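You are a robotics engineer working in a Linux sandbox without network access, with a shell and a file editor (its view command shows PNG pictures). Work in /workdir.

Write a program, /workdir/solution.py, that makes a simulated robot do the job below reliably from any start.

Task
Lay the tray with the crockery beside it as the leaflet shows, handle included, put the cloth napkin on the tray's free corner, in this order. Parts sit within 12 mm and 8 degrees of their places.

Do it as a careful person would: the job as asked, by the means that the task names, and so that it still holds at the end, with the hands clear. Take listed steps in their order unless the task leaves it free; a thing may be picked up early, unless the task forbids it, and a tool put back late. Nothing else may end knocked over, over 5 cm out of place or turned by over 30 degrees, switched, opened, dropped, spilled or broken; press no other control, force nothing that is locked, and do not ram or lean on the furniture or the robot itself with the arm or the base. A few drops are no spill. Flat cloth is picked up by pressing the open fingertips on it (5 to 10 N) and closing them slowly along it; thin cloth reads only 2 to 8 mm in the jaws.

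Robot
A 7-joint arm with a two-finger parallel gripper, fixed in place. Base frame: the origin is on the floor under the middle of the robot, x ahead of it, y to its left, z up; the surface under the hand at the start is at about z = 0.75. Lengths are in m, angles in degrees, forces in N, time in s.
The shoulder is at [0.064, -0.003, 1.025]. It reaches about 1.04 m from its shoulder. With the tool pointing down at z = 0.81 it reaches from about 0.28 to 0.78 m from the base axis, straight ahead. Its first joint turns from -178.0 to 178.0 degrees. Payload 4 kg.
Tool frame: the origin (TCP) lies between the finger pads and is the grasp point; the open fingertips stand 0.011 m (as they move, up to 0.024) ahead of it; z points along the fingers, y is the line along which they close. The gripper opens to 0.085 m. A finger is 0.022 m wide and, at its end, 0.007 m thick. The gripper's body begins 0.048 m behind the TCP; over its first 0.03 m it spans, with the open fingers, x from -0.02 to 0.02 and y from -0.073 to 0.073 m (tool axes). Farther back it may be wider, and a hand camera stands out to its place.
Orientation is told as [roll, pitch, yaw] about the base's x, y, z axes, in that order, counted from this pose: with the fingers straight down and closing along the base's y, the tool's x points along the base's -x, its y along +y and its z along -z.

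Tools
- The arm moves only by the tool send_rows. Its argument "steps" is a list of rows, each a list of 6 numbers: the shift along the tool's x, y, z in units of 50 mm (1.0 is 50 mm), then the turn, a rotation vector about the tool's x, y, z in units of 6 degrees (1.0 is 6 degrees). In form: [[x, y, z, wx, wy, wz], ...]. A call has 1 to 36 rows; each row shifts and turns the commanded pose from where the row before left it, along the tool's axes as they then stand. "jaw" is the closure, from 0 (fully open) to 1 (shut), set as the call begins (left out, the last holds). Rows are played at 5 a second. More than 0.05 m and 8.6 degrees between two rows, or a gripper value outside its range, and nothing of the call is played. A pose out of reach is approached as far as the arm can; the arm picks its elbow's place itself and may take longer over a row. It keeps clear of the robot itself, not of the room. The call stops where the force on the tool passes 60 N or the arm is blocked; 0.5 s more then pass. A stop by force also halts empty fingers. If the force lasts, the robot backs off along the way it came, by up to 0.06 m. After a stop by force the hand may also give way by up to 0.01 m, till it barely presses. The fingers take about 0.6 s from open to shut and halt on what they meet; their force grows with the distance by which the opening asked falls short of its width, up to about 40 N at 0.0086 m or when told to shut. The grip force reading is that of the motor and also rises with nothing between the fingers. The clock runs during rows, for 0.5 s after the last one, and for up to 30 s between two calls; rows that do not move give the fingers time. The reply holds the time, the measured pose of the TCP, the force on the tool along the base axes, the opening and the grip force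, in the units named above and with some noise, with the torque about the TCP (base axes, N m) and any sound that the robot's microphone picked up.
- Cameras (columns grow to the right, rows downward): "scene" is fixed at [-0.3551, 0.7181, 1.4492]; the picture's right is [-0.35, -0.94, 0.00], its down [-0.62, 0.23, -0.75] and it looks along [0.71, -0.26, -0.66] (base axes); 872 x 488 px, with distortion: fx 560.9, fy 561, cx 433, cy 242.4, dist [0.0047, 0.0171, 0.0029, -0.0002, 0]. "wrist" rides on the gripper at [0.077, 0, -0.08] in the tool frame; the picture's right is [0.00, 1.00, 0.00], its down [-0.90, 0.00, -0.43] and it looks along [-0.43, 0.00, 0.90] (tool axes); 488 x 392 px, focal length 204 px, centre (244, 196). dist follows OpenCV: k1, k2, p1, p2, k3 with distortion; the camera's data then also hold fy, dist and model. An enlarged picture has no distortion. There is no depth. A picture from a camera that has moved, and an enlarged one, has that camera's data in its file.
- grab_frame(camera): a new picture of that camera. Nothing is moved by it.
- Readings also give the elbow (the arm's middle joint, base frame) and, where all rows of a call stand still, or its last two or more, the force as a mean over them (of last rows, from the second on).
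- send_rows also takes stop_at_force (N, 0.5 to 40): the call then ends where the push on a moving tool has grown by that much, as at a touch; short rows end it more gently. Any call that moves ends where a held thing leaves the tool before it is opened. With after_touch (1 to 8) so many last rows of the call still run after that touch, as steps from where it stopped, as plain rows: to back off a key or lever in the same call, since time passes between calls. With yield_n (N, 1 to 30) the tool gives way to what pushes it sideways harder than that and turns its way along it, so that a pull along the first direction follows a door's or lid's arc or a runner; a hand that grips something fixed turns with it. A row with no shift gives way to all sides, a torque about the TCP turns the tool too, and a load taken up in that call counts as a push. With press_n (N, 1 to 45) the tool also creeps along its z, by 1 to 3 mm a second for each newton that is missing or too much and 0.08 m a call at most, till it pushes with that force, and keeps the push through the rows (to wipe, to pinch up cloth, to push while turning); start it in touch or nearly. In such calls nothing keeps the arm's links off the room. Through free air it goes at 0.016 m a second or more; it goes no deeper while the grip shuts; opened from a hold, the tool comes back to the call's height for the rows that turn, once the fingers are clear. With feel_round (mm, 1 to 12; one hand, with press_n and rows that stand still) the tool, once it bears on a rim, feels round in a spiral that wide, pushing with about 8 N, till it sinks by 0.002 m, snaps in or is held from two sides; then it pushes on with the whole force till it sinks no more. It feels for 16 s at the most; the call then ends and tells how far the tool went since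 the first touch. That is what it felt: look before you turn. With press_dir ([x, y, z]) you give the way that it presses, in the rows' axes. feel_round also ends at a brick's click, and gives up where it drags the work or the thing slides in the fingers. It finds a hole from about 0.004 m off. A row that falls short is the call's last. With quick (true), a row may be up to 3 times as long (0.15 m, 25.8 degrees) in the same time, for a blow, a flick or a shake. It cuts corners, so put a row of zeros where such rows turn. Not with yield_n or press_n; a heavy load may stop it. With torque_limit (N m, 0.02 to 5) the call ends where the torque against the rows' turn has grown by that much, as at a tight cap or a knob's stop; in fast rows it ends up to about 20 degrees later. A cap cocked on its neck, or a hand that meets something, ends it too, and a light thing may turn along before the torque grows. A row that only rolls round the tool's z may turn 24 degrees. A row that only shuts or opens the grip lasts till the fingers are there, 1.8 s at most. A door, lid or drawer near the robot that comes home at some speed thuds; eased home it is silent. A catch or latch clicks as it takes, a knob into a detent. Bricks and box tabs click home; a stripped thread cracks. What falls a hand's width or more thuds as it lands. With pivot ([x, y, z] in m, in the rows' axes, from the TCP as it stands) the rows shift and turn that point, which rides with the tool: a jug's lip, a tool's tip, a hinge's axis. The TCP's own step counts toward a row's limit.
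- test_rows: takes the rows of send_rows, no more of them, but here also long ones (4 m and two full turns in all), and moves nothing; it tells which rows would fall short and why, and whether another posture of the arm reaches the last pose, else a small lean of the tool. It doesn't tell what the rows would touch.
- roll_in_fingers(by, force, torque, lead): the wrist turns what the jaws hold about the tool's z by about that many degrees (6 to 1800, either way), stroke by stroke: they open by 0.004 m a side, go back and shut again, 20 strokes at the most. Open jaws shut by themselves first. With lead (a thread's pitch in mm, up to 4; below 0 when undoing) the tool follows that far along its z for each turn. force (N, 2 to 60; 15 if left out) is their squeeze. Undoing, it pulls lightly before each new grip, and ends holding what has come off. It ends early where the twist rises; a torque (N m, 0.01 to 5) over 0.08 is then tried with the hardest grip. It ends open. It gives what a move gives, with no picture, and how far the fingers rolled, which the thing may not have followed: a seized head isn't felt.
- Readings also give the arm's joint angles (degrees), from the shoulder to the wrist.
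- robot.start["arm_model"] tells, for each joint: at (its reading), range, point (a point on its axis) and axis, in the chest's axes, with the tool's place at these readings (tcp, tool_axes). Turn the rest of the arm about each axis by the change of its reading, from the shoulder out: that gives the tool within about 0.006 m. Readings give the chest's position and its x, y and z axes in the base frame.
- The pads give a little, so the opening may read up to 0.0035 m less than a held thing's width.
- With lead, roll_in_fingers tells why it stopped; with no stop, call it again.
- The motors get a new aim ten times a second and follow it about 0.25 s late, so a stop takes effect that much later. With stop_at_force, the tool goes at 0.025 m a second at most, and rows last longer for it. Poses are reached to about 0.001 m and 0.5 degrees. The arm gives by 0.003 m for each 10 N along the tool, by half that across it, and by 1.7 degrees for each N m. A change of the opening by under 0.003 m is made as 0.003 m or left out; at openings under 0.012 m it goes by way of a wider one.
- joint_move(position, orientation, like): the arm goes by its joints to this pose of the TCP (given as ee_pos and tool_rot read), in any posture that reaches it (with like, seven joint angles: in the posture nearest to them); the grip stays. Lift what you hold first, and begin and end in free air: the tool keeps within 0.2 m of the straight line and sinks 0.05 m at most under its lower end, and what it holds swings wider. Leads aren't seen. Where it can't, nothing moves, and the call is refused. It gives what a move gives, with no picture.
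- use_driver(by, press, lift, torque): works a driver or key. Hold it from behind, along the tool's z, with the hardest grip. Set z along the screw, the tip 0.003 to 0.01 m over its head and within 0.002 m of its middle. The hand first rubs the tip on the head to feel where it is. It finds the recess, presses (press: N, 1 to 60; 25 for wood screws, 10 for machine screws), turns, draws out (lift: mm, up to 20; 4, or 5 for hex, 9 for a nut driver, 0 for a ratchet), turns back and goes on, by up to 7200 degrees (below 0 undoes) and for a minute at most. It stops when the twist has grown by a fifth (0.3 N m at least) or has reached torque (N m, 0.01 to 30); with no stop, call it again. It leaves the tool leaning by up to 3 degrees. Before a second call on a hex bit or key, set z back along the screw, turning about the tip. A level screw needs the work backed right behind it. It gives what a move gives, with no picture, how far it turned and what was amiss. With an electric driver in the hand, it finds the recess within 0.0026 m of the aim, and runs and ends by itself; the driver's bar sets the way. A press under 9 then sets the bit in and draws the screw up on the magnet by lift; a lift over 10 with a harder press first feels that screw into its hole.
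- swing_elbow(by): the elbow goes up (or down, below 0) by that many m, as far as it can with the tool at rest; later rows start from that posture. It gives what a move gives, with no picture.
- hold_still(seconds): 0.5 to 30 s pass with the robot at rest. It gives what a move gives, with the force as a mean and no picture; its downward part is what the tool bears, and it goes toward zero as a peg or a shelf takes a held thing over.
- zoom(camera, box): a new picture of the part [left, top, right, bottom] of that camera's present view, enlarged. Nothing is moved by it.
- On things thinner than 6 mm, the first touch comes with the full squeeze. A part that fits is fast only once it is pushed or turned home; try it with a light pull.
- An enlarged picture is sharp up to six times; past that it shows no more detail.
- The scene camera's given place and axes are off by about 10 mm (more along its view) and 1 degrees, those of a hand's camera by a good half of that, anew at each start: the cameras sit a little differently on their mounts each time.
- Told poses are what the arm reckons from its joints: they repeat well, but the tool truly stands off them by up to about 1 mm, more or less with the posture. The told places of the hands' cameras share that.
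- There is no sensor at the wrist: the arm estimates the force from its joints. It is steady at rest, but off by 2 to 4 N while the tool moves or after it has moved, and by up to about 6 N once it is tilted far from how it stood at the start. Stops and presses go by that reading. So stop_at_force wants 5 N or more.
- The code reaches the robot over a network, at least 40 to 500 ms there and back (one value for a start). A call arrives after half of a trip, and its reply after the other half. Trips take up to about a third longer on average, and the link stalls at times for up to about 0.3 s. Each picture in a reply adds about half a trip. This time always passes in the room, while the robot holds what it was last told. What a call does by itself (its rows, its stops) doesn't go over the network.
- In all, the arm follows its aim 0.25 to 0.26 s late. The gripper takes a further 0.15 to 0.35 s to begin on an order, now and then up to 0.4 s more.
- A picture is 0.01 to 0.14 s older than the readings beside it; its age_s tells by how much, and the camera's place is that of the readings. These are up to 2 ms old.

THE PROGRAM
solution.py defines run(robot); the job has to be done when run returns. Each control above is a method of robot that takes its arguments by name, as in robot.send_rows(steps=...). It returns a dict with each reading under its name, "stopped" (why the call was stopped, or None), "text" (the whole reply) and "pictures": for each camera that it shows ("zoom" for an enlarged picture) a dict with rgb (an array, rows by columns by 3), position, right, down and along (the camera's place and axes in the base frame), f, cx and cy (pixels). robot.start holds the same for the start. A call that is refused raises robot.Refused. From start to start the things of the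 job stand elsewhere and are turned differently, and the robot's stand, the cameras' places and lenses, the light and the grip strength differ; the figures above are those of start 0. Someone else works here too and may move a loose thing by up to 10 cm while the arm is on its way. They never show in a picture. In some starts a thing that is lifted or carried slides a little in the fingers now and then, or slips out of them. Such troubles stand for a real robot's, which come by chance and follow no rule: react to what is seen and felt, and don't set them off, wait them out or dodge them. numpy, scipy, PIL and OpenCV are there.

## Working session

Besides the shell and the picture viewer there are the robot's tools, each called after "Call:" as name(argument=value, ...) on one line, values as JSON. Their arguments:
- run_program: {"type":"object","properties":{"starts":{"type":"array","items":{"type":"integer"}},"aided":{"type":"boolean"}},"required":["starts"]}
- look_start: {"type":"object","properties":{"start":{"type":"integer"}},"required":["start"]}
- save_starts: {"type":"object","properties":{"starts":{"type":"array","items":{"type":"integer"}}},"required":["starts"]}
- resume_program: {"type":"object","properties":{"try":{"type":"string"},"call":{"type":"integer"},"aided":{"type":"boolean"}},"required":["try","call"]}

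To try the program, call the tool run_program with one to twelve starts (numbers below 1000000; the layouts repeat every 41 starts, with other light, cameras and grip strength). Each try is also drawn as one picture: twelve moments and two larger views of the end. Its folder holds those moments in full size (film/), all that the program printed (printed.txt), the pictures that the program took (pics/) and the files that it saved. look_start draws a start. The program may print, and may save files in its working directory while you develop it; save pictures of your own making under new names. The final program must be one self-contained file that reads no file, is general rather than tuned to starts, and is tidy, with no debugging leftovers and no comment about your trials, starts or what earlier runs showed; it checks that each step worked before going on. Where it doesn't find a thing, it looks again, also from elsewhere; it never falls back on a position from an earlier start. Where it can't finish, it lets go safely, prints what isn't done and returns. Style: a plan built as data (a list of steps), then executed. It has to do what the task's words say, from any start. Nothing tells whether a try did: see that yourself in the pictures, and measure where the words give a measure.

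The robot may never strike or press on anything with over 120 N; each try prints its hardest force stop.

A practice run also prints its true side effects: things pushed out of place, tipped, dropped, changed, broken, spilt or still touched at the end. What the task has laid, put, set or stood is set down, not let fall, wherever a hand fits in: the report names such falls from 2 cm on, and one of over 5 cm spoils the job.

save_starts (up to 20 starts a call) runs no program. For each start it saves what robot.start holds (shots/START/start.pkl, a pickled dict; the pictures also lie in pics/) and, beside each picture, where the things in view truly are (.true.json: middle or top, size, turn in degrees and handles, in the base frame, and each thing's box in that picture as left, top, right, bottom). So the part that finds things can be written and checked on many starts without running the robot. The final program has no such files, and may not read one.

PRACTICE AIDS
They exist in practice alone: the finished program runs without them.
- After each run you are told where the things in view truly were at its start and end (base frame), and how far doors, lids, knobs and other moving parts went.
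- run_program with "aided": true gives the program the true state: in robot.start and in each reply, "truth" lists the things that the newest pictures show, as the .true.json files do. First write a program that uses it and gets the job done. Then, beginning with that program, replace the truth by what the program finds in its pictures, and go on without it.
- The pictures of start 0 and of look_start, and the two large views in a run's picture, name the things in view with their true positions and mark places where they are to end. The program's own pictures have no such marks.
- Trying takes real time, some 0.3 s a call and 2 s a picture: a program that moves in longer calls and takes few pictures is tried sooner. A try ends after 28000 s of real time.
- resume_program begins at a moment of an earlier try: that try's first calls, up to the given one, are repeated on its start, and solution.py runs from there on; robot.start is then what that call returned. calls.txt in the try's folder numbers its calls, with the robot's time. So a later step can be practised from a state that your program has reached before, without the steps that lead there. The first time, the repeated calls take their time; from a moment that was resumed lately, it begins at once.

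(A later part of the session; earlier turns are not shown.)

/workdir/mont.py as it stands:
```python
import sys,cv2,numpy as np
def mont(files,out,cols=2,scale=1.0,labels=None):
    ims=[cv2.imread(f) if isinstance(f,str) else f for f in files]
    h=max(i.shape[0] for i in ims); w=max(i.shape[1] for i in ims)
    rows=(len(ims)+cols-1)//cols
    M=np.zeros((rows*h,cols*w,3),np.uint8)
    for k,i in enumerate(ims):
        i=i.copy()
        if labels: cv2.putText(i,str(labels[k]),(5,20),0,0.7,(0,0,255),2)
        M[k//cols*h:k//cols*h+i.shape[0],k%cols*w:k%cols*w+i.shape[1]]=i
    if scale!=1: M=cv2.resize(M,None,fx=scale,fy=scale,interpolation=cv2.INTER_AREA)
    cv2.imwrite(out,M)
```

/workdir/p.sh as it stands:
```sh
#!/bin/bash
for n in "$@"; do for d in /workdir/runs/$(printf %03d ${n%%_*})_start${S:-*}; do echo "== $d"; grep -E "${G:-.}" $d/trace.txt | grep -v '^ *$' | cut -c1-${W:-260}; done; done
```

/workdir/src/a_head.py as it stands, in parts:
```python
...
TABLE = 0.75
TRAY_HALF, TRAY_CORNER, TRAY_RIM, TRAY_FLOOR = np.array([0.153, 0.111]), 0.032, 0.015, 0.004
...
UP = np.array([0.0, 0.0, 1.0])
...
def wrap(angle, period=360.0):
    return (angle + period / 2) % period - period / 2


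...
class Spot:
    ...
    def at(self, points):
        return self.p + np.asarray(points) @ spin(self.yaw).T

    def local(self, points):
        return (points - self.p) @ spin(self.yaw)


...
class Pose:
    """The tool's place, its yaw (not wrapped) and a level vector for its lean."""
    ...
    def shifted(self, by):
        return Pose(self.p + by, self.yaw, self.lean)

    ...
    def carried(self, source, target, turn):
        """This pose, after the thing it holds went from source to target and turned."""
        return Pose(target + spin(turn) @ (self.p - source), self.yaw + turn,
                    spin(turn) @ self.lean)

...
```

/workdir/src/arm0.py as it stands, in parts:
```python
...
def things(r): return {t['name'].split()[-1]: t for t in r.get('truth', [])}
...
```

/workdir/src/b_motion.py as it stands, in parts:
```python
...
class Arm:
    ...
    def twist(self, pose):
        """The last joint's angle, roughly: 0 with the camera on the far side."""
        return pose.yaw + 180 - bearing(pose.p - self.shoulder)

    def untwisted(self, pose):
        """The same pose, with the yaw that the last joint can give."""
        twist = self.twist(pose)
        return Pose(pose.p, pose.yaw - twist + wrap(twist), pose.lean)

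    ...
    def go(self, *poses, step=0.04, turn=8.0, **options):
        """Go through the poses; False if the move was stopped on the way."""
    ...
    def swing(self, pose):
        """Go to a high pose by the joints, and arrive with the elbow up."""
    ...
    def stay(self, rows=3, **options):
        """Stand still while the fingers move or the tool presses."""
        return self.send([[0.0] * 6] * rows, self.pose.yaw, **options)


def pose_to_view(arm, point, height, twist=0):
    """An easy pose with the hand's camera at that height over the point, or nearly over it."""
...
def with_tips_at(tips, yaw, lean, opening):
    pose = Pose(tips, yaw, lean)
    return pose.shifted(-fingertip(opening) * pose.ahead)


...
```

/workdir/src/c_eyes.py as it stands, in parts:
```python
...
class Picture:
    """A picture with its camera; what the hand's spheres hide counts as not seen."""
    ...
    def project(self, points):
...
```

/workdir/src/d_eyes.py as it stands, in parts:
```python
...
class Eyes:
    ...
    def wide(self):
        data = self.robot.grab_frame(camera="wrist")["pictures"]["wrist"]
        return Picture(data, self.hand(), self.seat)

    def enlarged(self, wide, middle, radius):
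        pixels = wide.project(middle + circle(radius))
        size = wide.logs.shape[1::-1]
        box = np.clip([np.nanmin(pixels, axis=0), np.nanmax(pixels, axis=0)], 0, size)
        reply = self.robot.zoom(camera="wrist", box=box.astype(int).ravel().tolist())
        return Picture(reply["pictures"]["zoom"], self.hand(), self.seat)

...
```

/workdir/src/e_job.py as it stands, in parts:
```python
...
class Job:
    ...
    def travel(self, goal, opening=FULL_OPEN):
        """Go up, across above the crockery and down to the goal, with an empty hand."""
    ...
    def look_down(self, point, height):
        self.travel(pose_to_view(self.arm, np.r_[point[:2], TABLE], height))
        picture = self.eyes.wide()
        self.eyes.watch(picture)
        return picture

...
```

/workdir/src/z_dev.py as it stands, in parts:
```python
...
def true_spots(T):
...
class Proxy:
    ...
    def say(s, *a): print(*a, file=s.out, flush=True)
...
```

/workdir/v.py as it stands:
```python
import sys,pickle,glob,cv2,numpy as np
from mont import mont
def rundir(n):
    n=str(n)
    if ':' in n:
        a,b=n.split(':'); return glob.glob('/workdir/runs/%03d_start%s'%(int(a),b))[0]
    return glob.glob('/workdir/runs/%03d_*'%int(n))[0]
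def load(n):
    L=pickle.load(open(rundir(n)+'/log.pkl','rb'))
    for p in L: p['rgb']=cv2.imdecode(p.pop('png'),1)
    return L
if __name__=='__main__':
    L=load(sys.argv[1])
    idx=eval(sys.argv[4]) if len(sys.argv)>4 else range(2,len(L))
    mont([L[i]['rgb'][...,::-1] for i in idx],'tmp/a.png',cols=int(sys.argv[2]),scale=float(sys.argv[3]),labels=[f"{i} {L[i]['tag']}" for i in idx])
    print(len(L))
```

View /workdir/tmp/a.png

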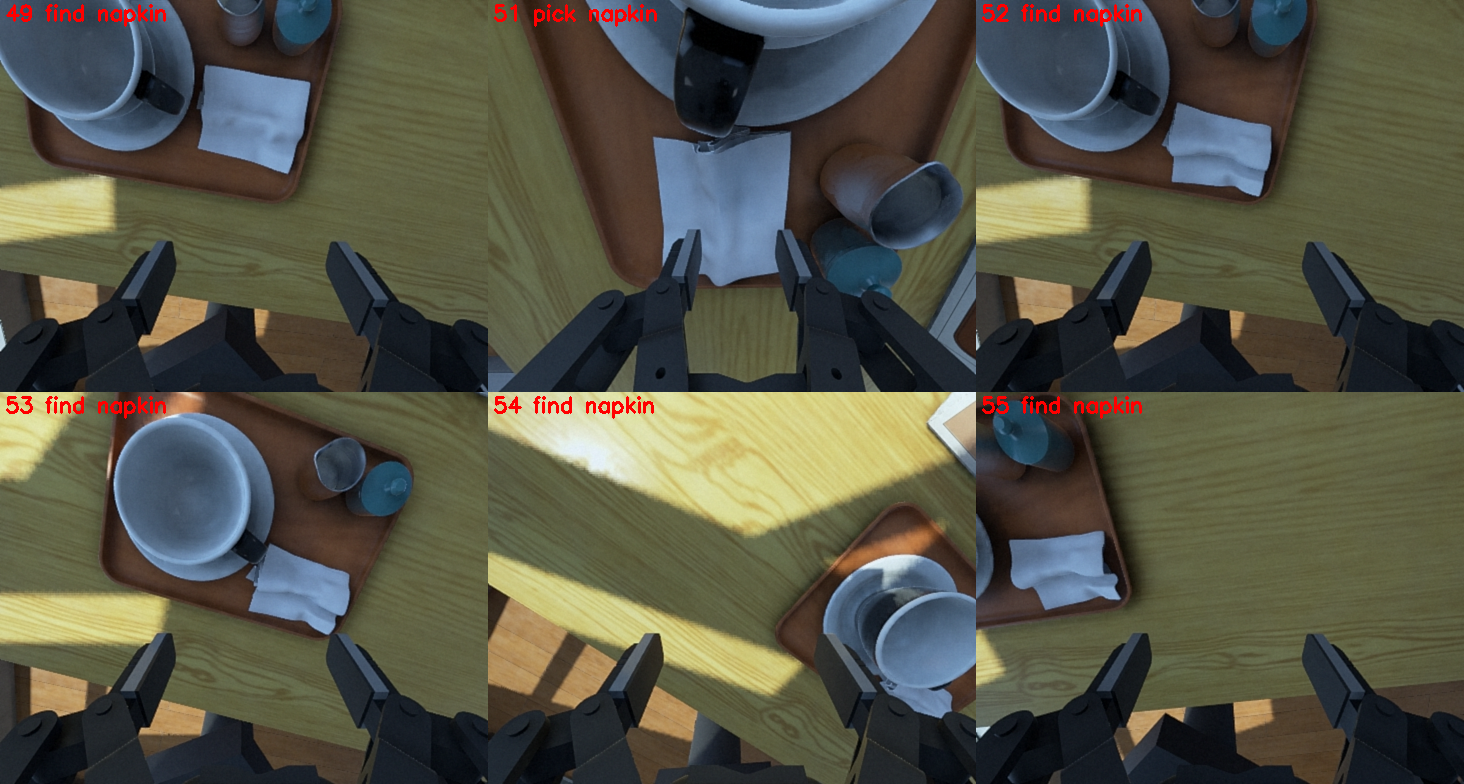

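```bash
cd /workdir && cat > src/x_nap.py <<'EOF'

def _exp(robot):
    job = Job(robot); arm, eyes = job.arm, job.eyes
    T = true_spots(robot.T)
    if 'tray' not in T or 'napkin' not in T:
        arm.swing(pose_to_view(arm, np.array([0.42, 0.42, TABLE]), 0.42)); eyes.wide(); T = true_spots(robot.T)
    else:
        arm.swing(pose_to_view(arm, T['napkin'].p, 0.3))
    job.things.update(T)
    nap, tray = T['napkin'], T['tray']
    target = tray.at((0.082, -0.034, TRAY_FLOOR))
    def state(tag, scene=False):
        robot.tag = tag
        w = eyes.wide()
        t = robot.T['napkin']; c = tray.local(np.array(t['centre'])) - (0.082, -0.034, 0)
        robot.say('STATE', tag, (c * 1000).round(0), 'open', t['lies_open'], 'top', t['top_z'], 'w', arm.width, 'g', arm.reading['grip_force'], 'z %.4f' % arm.pose.p[2])
        if scene:
            S = Picture(robot.start['pictures']['scene']); u = S.project(arm.pose.p - UP * 0.03)
            robot.zoom(camera='scene', box=[int(u[0] - 70), int(u[1] - 50), int(u[0] + 70), int(u[1] + 50)])
        return w
    variant(job, nap, tray, target, state)
    job.look_down(target, 0.25); w = state('end'); eyes.enlarged(w, target, 0.11)
    t = robot.T['napkin']
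    print('END', ((tray.local(np.array(t['centre'])) - (0.082, -0.034, 0)) * 1000).round(0), t['lies_open'], t['top_z'], 'own', ((tray.local(np.array(t['own_corners']))[:, :2] - (0.082, -0.034)) * 1000).round(0).tolist())
_run = _exp

def basic(opening, way=0, release=(), lift=0.066, press=4, pick_press=7):
    def variant(job, nap, tray, target, state):
        arm = job.arm
        pose = arm.untwisted(with_tips_at(nap.p + UP * 0.002, nap.yaw + way, np.zeros(3), opening))
        if abs(arm.twist(pose)) > 100: pose = arm.untwisted(Pose(pose.p, pose.yaw + 180))
        job.travel(pose.shifted(UP * 0.02), opening)
        arm.go(pose.shifted(-UP * 0.004), step=0.005, stop_at_force=5)
        arm.stay(press_n=pick_press)
        for o in np.arange(opening - 0.015, 0.008, -0.015).tolist() + [0.0]:
            arm.stay(2, opening=o, press_n=pick_press)
        state('pinched')
        here = arm.pose
        arm.go(here.shifted(UP * lift), step=0.01)
        place = here.carried(nap.p, target, wrap(tray.yaw - nap.yaw, 90))
        arm.go(place.shifted(UP * lift), step=0.016)
        state('hangs', True)
        arm.go(place.shifted(-UP * 0.003), step=0.004, stop_at_force=6)
        state('down', True)
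        for o in release:
            arm.stay(3, opening=o, **({'press_n': press} if press else {}))
            state('open %.3f' % o)
        arm.go(arm.pose.shifted(UP * 0.03), step=0.01)
    return variant
EOF
cat > xb.sh <<'EOF'
#!/bin/bash
cd /workdir; (cat src/a_head.py src/b_motion.py src/c_eyes.py src/d_eyes.py src/e_job.py src/z_dev.py src/x_nap.py; echo "variant = $1") > solution.py; python3 -c "import solution"
EOF
chmod +x xb.sh; ./xb.sh "basic(0.075, release=(0.015,0.03,0.045,0.06,0.07))"
```

```text
(no output)
```

Call:
run_program(starts=[8,1], aided=true)

```text
start 8: the program ran to its end; ended at 60 s after 34 calls; force stops 0; side effects: none; picture: runs/018_start8/film.png
truly, at the start (base frame, m): saucer middle [0.551, 0.384, 0.761], turned -46.0 degrees; coffee cup middle [0.118, 0.733, 0.784], turned 175.0 degrees; steel creamer middle [0.014, 0.645, 0.777], turned -42.0 degrees; small sugar pot middle [0.363, 0.243, 0.778], turned -69.0 degrees; cloth napkin middle [0.261, 0.393, 0.752], its own corners [[0.183, 0.401, 0.751], [0.189, 0.387, 0.753], [0.191, 0.392, 0.753], [0.188, 0.396, 0.755]], 28% lying open; tray's free corner top [0.379, 0.472, 0.754], turned -44.0 degrees
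truly, at the end (base frame, m): saucer middle [0.551, 0.384, 0.761], turned -46.0 degrees; coffee cup middle [0.118, 0.733, 0.784], turned 175.0 degrees; steel creamer middle [0.014, 0.645, 0.777], turned -42.0 degrees; small sugar pot middle [0.363, 0.243, 0.778], turned -69.0 degrees; cloth napkin middle [0.374, 0.469, 0.758], its own corners [[0.297, 0.462, 0.755], [0.305, 0.456, 0.758], [0.306, 0.463, 0.759], [0.307, 0.472, 0.76]], 26% lying open; tray's free corner top [0.379, 0.472, 0.754], turned -44.0 degrees; wooden tray middle [0.343, 0.554, 0.757], turned -44.0 degrees; leaflet middle [0.554, 0.73, 0.883], turned -42.0 degrees
END [-2. -6.  8.] 0.26 0.779 own [[-52.0, -65.0], [-42.0, -63.0], [-46.0, -58.0], [-52.0, -51.0]]

start 1: the program ran to its end; ended at 52 s after 34 calls; force stops 0; side effects: none; picture: runs/018_start1/film.png
truly, at the start (base frame, m): saucer middle [0.637, 0.401, 0.761], turned -64.0 degrees; coffee cup middle [0.191, 0.74, 0.784], turned -78.0 degrees; steel creamer middle [0.063, 0.651, 0.777], turned -51.0 degrees; small sugar pot middle [0.453, 0.276, 0.778], turned -81.0 degrees; cloth napkin middle [0.332, 0.393, 0.752], its own corners [[0.253, 0.401, 0.751], [0.26, 0.387, 0.753], [0.261, 0.392, 0.753], [0.259, 0.396, 0.755]], 28% lying open; tray's free corner top [0.449, 0.472, 0.754], turned -44.0 degrees; wooden tray middle [0.414, 0.554, 0.757], turned -44.0 degrees
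truly, at the end (base frame, m): saucer middle [0.637, 0.401, 0.761], turned -64.0 degrees; coffee cup middle [0.191, 0.74, 0.784], turned -78.0 degrees; steel creamer middle [0.063, 0.651, 0.777], turned -51.0 degrees; small sugar pot middle [0.453, 0.276, 0.778], turned -81.0 degrees; cloth napkin middle [0.444, 0.469, 0.758], its own corners [[0.368, 0.465, 0.755], [0.373, 0.457, 0.757], [0.375, 0.465, 0.759], [0.375, 0.47, 0.76]], 27% lying open; tray's free corner top [0.449, 0.472, 0.754], turned -44.0 degrees; wooden tray middle [0.414, 0.554, 0.757], turned -44.0 degrees; leaflet middle [0.666, 0.673, 0.883], turned -44.0 degrees
END [-1. -6.  8.] 0.27 0.778 own [[-53.0, -62.0], [-44.0, -64.0], [-48.0, -57.0], [-52.0, -54.0]]
```

```bash
cd /workdir && G="STATE|real" ./p.sh 18; python3 v.py 18:8 4 0.9 "range(2,15)"
```

```text
== /workdir/runs/018_start1
STATE pinched [ -30. -138.   10.] open 0.13 top 0.786 w 0.0035 g 40.3 z 0.7770
STATE hangs [ 1.  1. 75.] open 0.09 top 0.855 w 0.0035 g 41.0 z 0.8478
STATE down [-1. -1. 15.] open 0.13 top 0.791 w 0.0035 g 40.5 z 0.7810
STATE open 0.015 [-1. -1. 14.] open 0.15 top 0.789 w 0.0144 g 0.1 z 0.7808
STATE open 0.030 [-3. -2. 13.] open 0.19 top 0.786 w 0.0304 g 0.1 z 0.7806
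STATE open 0.045 [-2. -3. 11.] open 0.23 top 0.781 w 0.0456 g 1.0 z 0.7785
STATE open 0.060 [-1. -3.  9.] open 0.25 top 0.779 w 0.0608 g 1.0 z 0.7754
STATE open 0.070 [-2. -6.  7.] open 0.27 top 0.779 w 0.0698 g 1.3 z 0.7729
STATE end [-1. -6.  8.] open 0.27 top 0.778 w 0.0846 g 0.0 z 0.9103
real 238 s
== /workdir/runs/018_start8
STATE pinched [ -31. -139.   10.] open 0.13 top 0.784 w 0.0064 g 3.9 z 0.7765
STATE hangs [-1.  1. 74.] open 0.09 top 0.854 w 0.0036 g 35.4 z 0.8462
STATE down [-1.  0. 18.] open 0.11 top 0.796 w 0.0036 g 36.2 z 0.7868
STATE open 0.015 [-1. -1. 16.] open 0.14 top 0.79 w 0.0148 g 0.0 z 0.7835
STATE open 0.030 [-0. -3. 14.] open 0.18 top 0.789 w 0.0296 g 0.2 z 0.7803
STATE open 0.045 [-0. -5. 12.] open 0.21 top 0.787 w 0.0448 g 0.3 z 0.7785
STATE open 0.060 [-1. -5. 10.] open 0.24 top 0.779 w 0.06 g 0.7 z 0.7755
STATE open 0.070 [-2. -6.  8.] open 0.26 top 0.779 w 0.07 g 0.5 z 0.7730
STATE end [-2. -6.  8.] open 0.26 top 0.779 w 0.0852 g 0.1 z 0.9095
real 277 s
15
```

View /workdir/tmp/a.png

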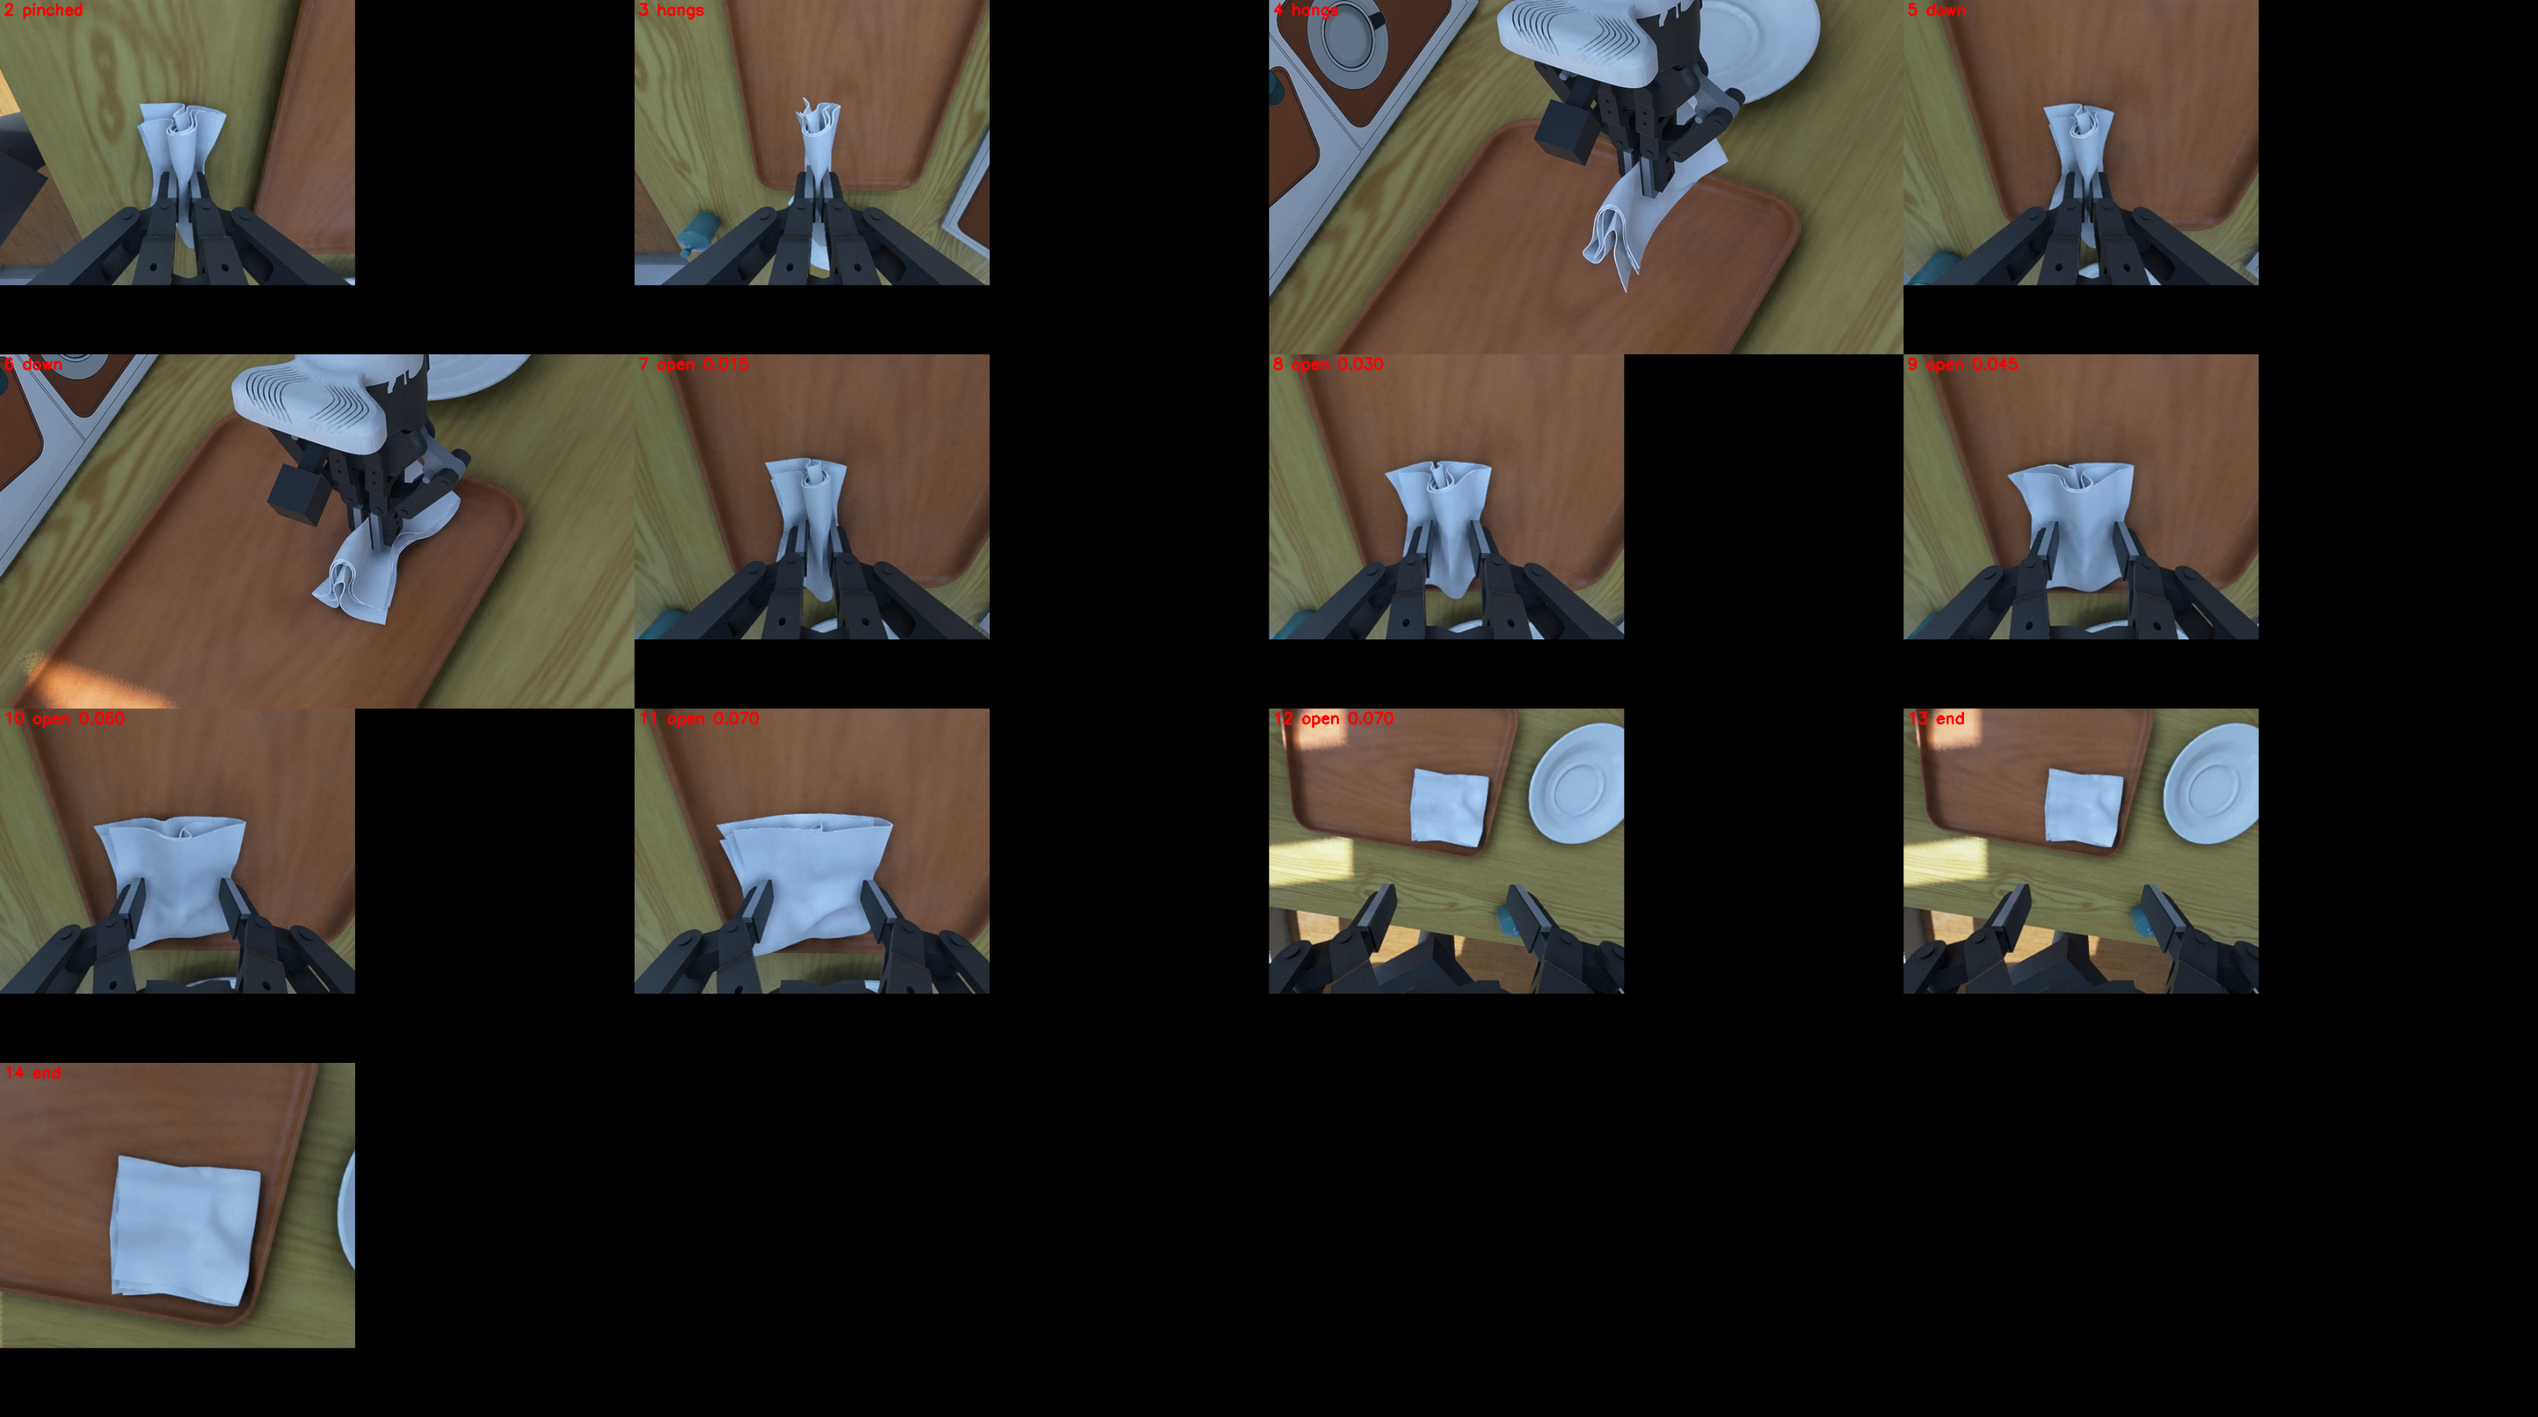

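```bash
cd /workdir && sed -i "s/state('hangs', True)/state('hangs')/; s/state('down', True)/state('down')/" src/x_nap.py && ./xb.sh "basic(0.075, release=(0.02,0.04,0.055,0.07,0.078))"
```

```text
(no output)
```

Call:
run_program(starts=[3,13,22,5], aided=true)

```text
start 3: the program ran to its end; ended at 53 s after 32 calls; force stops 0; side effects: none; picture: runs/019_start3/film.png
truly, at the start (base frame, m): saucer middle [0.64, 0.261, 0.761], turned -55.0 degrees; coffee cup middle [0.306, 0.668, 0.784], turned -101.0 degrees; steel creamer middle [0.174, 0.593, 0.777], turned -76.0 degrees; small sugar pot middle [0.514, 0.165, 0.778], turned -62.0 degrees; cloth napkin middle [0.402, 0.322, 0.752], its own corners [[0.324, 0.33, 0.751], [0.331, 0.316, 0.753], [0.332, 0.322, 0.753], [0.33, 0.325, 0.755]], 28% lying open; tray's free corner top [0.52, 0.402, 0.754], turned -44.0 degrees
truly, at the end (base frame, m): saucer middle [0.64, 0.261, 0.761], turned -55.0 degrees; coffee cup middle [0.306, 0.668, 0.784], turned -101.0 degrees; steel creamer middle [0.174, 0.593, 0.777], turned -76.0 degrees; small sugar pot middle [0.514, 0.165, 0.778], turned -62.0 degrees; cloth napkin middle [0.518, 0.402, 0.758], its own corners [[0.447, 0.394, 0.755], [0.448, 0.394, 0.756], [0.449, 0.399, 0.757], [0.447, 0.402, 0.758]], 26% lying open; tray's free corner top [0.52, 0.402, 0.754], turned -44.0 degrees; wooden tray middle [0.485, 0.483, 0.757], turned -44.0 degrees; leaflet middle [0.649, 0.684, 0.883], turned -53.0 degrees
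END [-1. -2.  8.] 0.26 0.773 own [[-47.0, -57.0], [-46.0, -56.0], [-49.0, -52.0], [-53.0, -51.0]]

start 13: the program ran to its end; ended at 66 s after 32 calls; force stops 0; side effects: none; picture: runs/019_start13/film.png
truly, at the start (base frame, m): saucer middle [0.683, 0.302, 0.761], turned 129.0 degrees; coffee cup middle [0.281, 0.704, 0.784], turned 86.0 degrees; steel creamer middle [0.149, 0.553, 0.777], turned -53.0 degrees; small sugar pot middle [0.502, 0.209, 0.778], turned -61.0 degrees; cloth napkin middle [0.403, 0.322, 0.752], its own corners [[0.324, 0.33, 0.751], [0.331, 0.316, 0.753], [0.332, 0.322, 0.753], [0.33, 0.325, 0.755]], 28% lying open; tray's free corner top [0.52, 0.401, 0.754], turned -44.0 degrees; wooden tray middle [0.485, 0.483, 0.757], turned -44.0 degrees
truly, at the end (base frame, m): saucer middle [0.683, 0.302, 0.761], turned 129.0 degrees; coffee cup middle [0.281, 0.704, 0.784], turned 86.0 degrees; steel creamer middle [0.149, 0.553, 0.777], turned -53.0 degrees; small sugar pot middle [0.502, 0.209, 0.778], turned -61.0 degrees; cloth napkin middle [0.518, 0.4, 0.757], its own corners [[0.44, 0.404, 0.756], [0.448, 0.392, 0.758], [0.45, 0.397, 0.758], [0.447, 0.401, 0.76]], 28% lying open; tray's free corner top [0.52, 0.401, 0.754], turned -44.0 degrees; wooden tray middle [0.485, 0.483, 0.757], turned -44.0 degrees; leaflet middle [0.72, 0.594, 0.883], turned -41.0 degrees
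END [-1. -3.  7.] 0.28 0.768 own [[-59.0, -54.0], [-45.0, -57.0], [-47.0, -52.0], [-52.0, -51.0]]

start 22: the program ran to its end; ended at 57 s after 32 calls; force stops 0; side effects: none; picture: runs/019_start22/film.png
truly, at the start (base frame, m): saucer middle [0.733, -0.168, 0.761], turned -84.0 degrees; coffee cup middle [0.726, 0.374, 0.784], turned 83.0 degrees; steel creamer middle [0.568, 0.433, 0.777], turned -122.0 degrees; small sugar pot middle [0.554, -0.146, 0.778], turned -107.0 degrees; cloth napkin middle [0.562, 0.043, 0.752], its own corners [[0.513, 0.104, 0.751], [0.507, 0.09, 0.753], [0.512, 0.092, 0.753], [0.513, 0.097, 0.755]], 28% lying open; tray's free corner top [0.702, 0.016, 0.754], turned -89.0 degrees
truly, at the end (base frame, m): saucer middle [0.733, -0.168, 0.761], turned -84.0 degrees; coffee cup middle [0.726, 0.374, 0.784], turned 83.0 degrees; steel creamer middle [0.568, 0.433, 0.777], turned -122.0 degrees; small sugar pot middle [0.554, -0.146, 0.778], turned -107.0 degrees; cloth napkin middle [0.696, 0.018, 0.758], its own corners [[0.637, 0.066, 0.755], [0.635, 0.056, 0.758], [0.641, 0.061, 0.759], [0.647, 0.067, 0.761]], 27% lying open; tray's free corner top [0.702, 0.016, 0.754], turned -89.0 degrees; wooden tray middle [0.735, 0.098, 0.757], turned -89.0 degrees; leaflet middle [1.01, 0.051, 0.883], turned -96.0 degrees
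END [-2. -6.  8.] 0.27 0.778 own [[-51.0, -65.0], [-41.0, -67.0], [-46.0, -61.0], [-52.0, -55.0]]

start 5: the program ran to its end; ended at 56 s after 32 calls; force stops 0; side effects: none; picture: runs/019_start5/film.png
truly, at the start (base frame, m): saucer middle [0.656, 0.21, 0.761], turned 138.0 degrees; coffee cup middle [0.316, 0.595, 0.784], turned -128.0 degrees; steel creamer middle [0.181, 0.54, 0.777], turned -30.0 degrees; small sugar pot middle [0.557, 0.13, 0.778], turned -28.0 degrees; cloth napkin middle [0.438, 0.287, 0.752], its own corners [[0.359, 0.295, 0.751], [0.366, 0.281, 0.753], [0.367, 0.286, 0.753], [0.365, 0.29, 0.755]], 28% lying open; tray's free corner top [0.556, 0.366, 0.754], turned -44.0 degrees; wooden tray middle [0.52, 0.448, 0.757], turned -44.0 degrees
truly, at the end (base frame, m): saucer middle [0.656, 0.21, 0.761], turned 138.0 degrees; coffee cup middle [0.316, 0.595, 0.784], turned -128.0 degrees; steel creamer middle [0.181, 0.54, 0.777], turned -30.0 degrees; small sugar pot middle [0.557, 0.13, 0.778], turned -28.0 degrees; cloth napkin middle [0.549, 0.362, 0.758], its own corners [[0.473, 0.362, 0.755], [0.478, 0.347, 0.759], [0.479, 0.355, 0.758], [0.48, 0.363, 0.759]], 27% lying open; tray's free corner top [0.556, 0.366, 0.754], turned -44.0 degrees; wooden tray middle [0.52, 0.448, 0.757], turned -44.0 degrees; leaflet middle [0.723, 0.624, 0.883], turned -51.0 degrees
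END [-1. -8.  8.] 0.27 0.772 own [[-56.0, -61.0], [-42.0, -68.0], [-47.0, -61.0], [-52.0, -55.0]]
```

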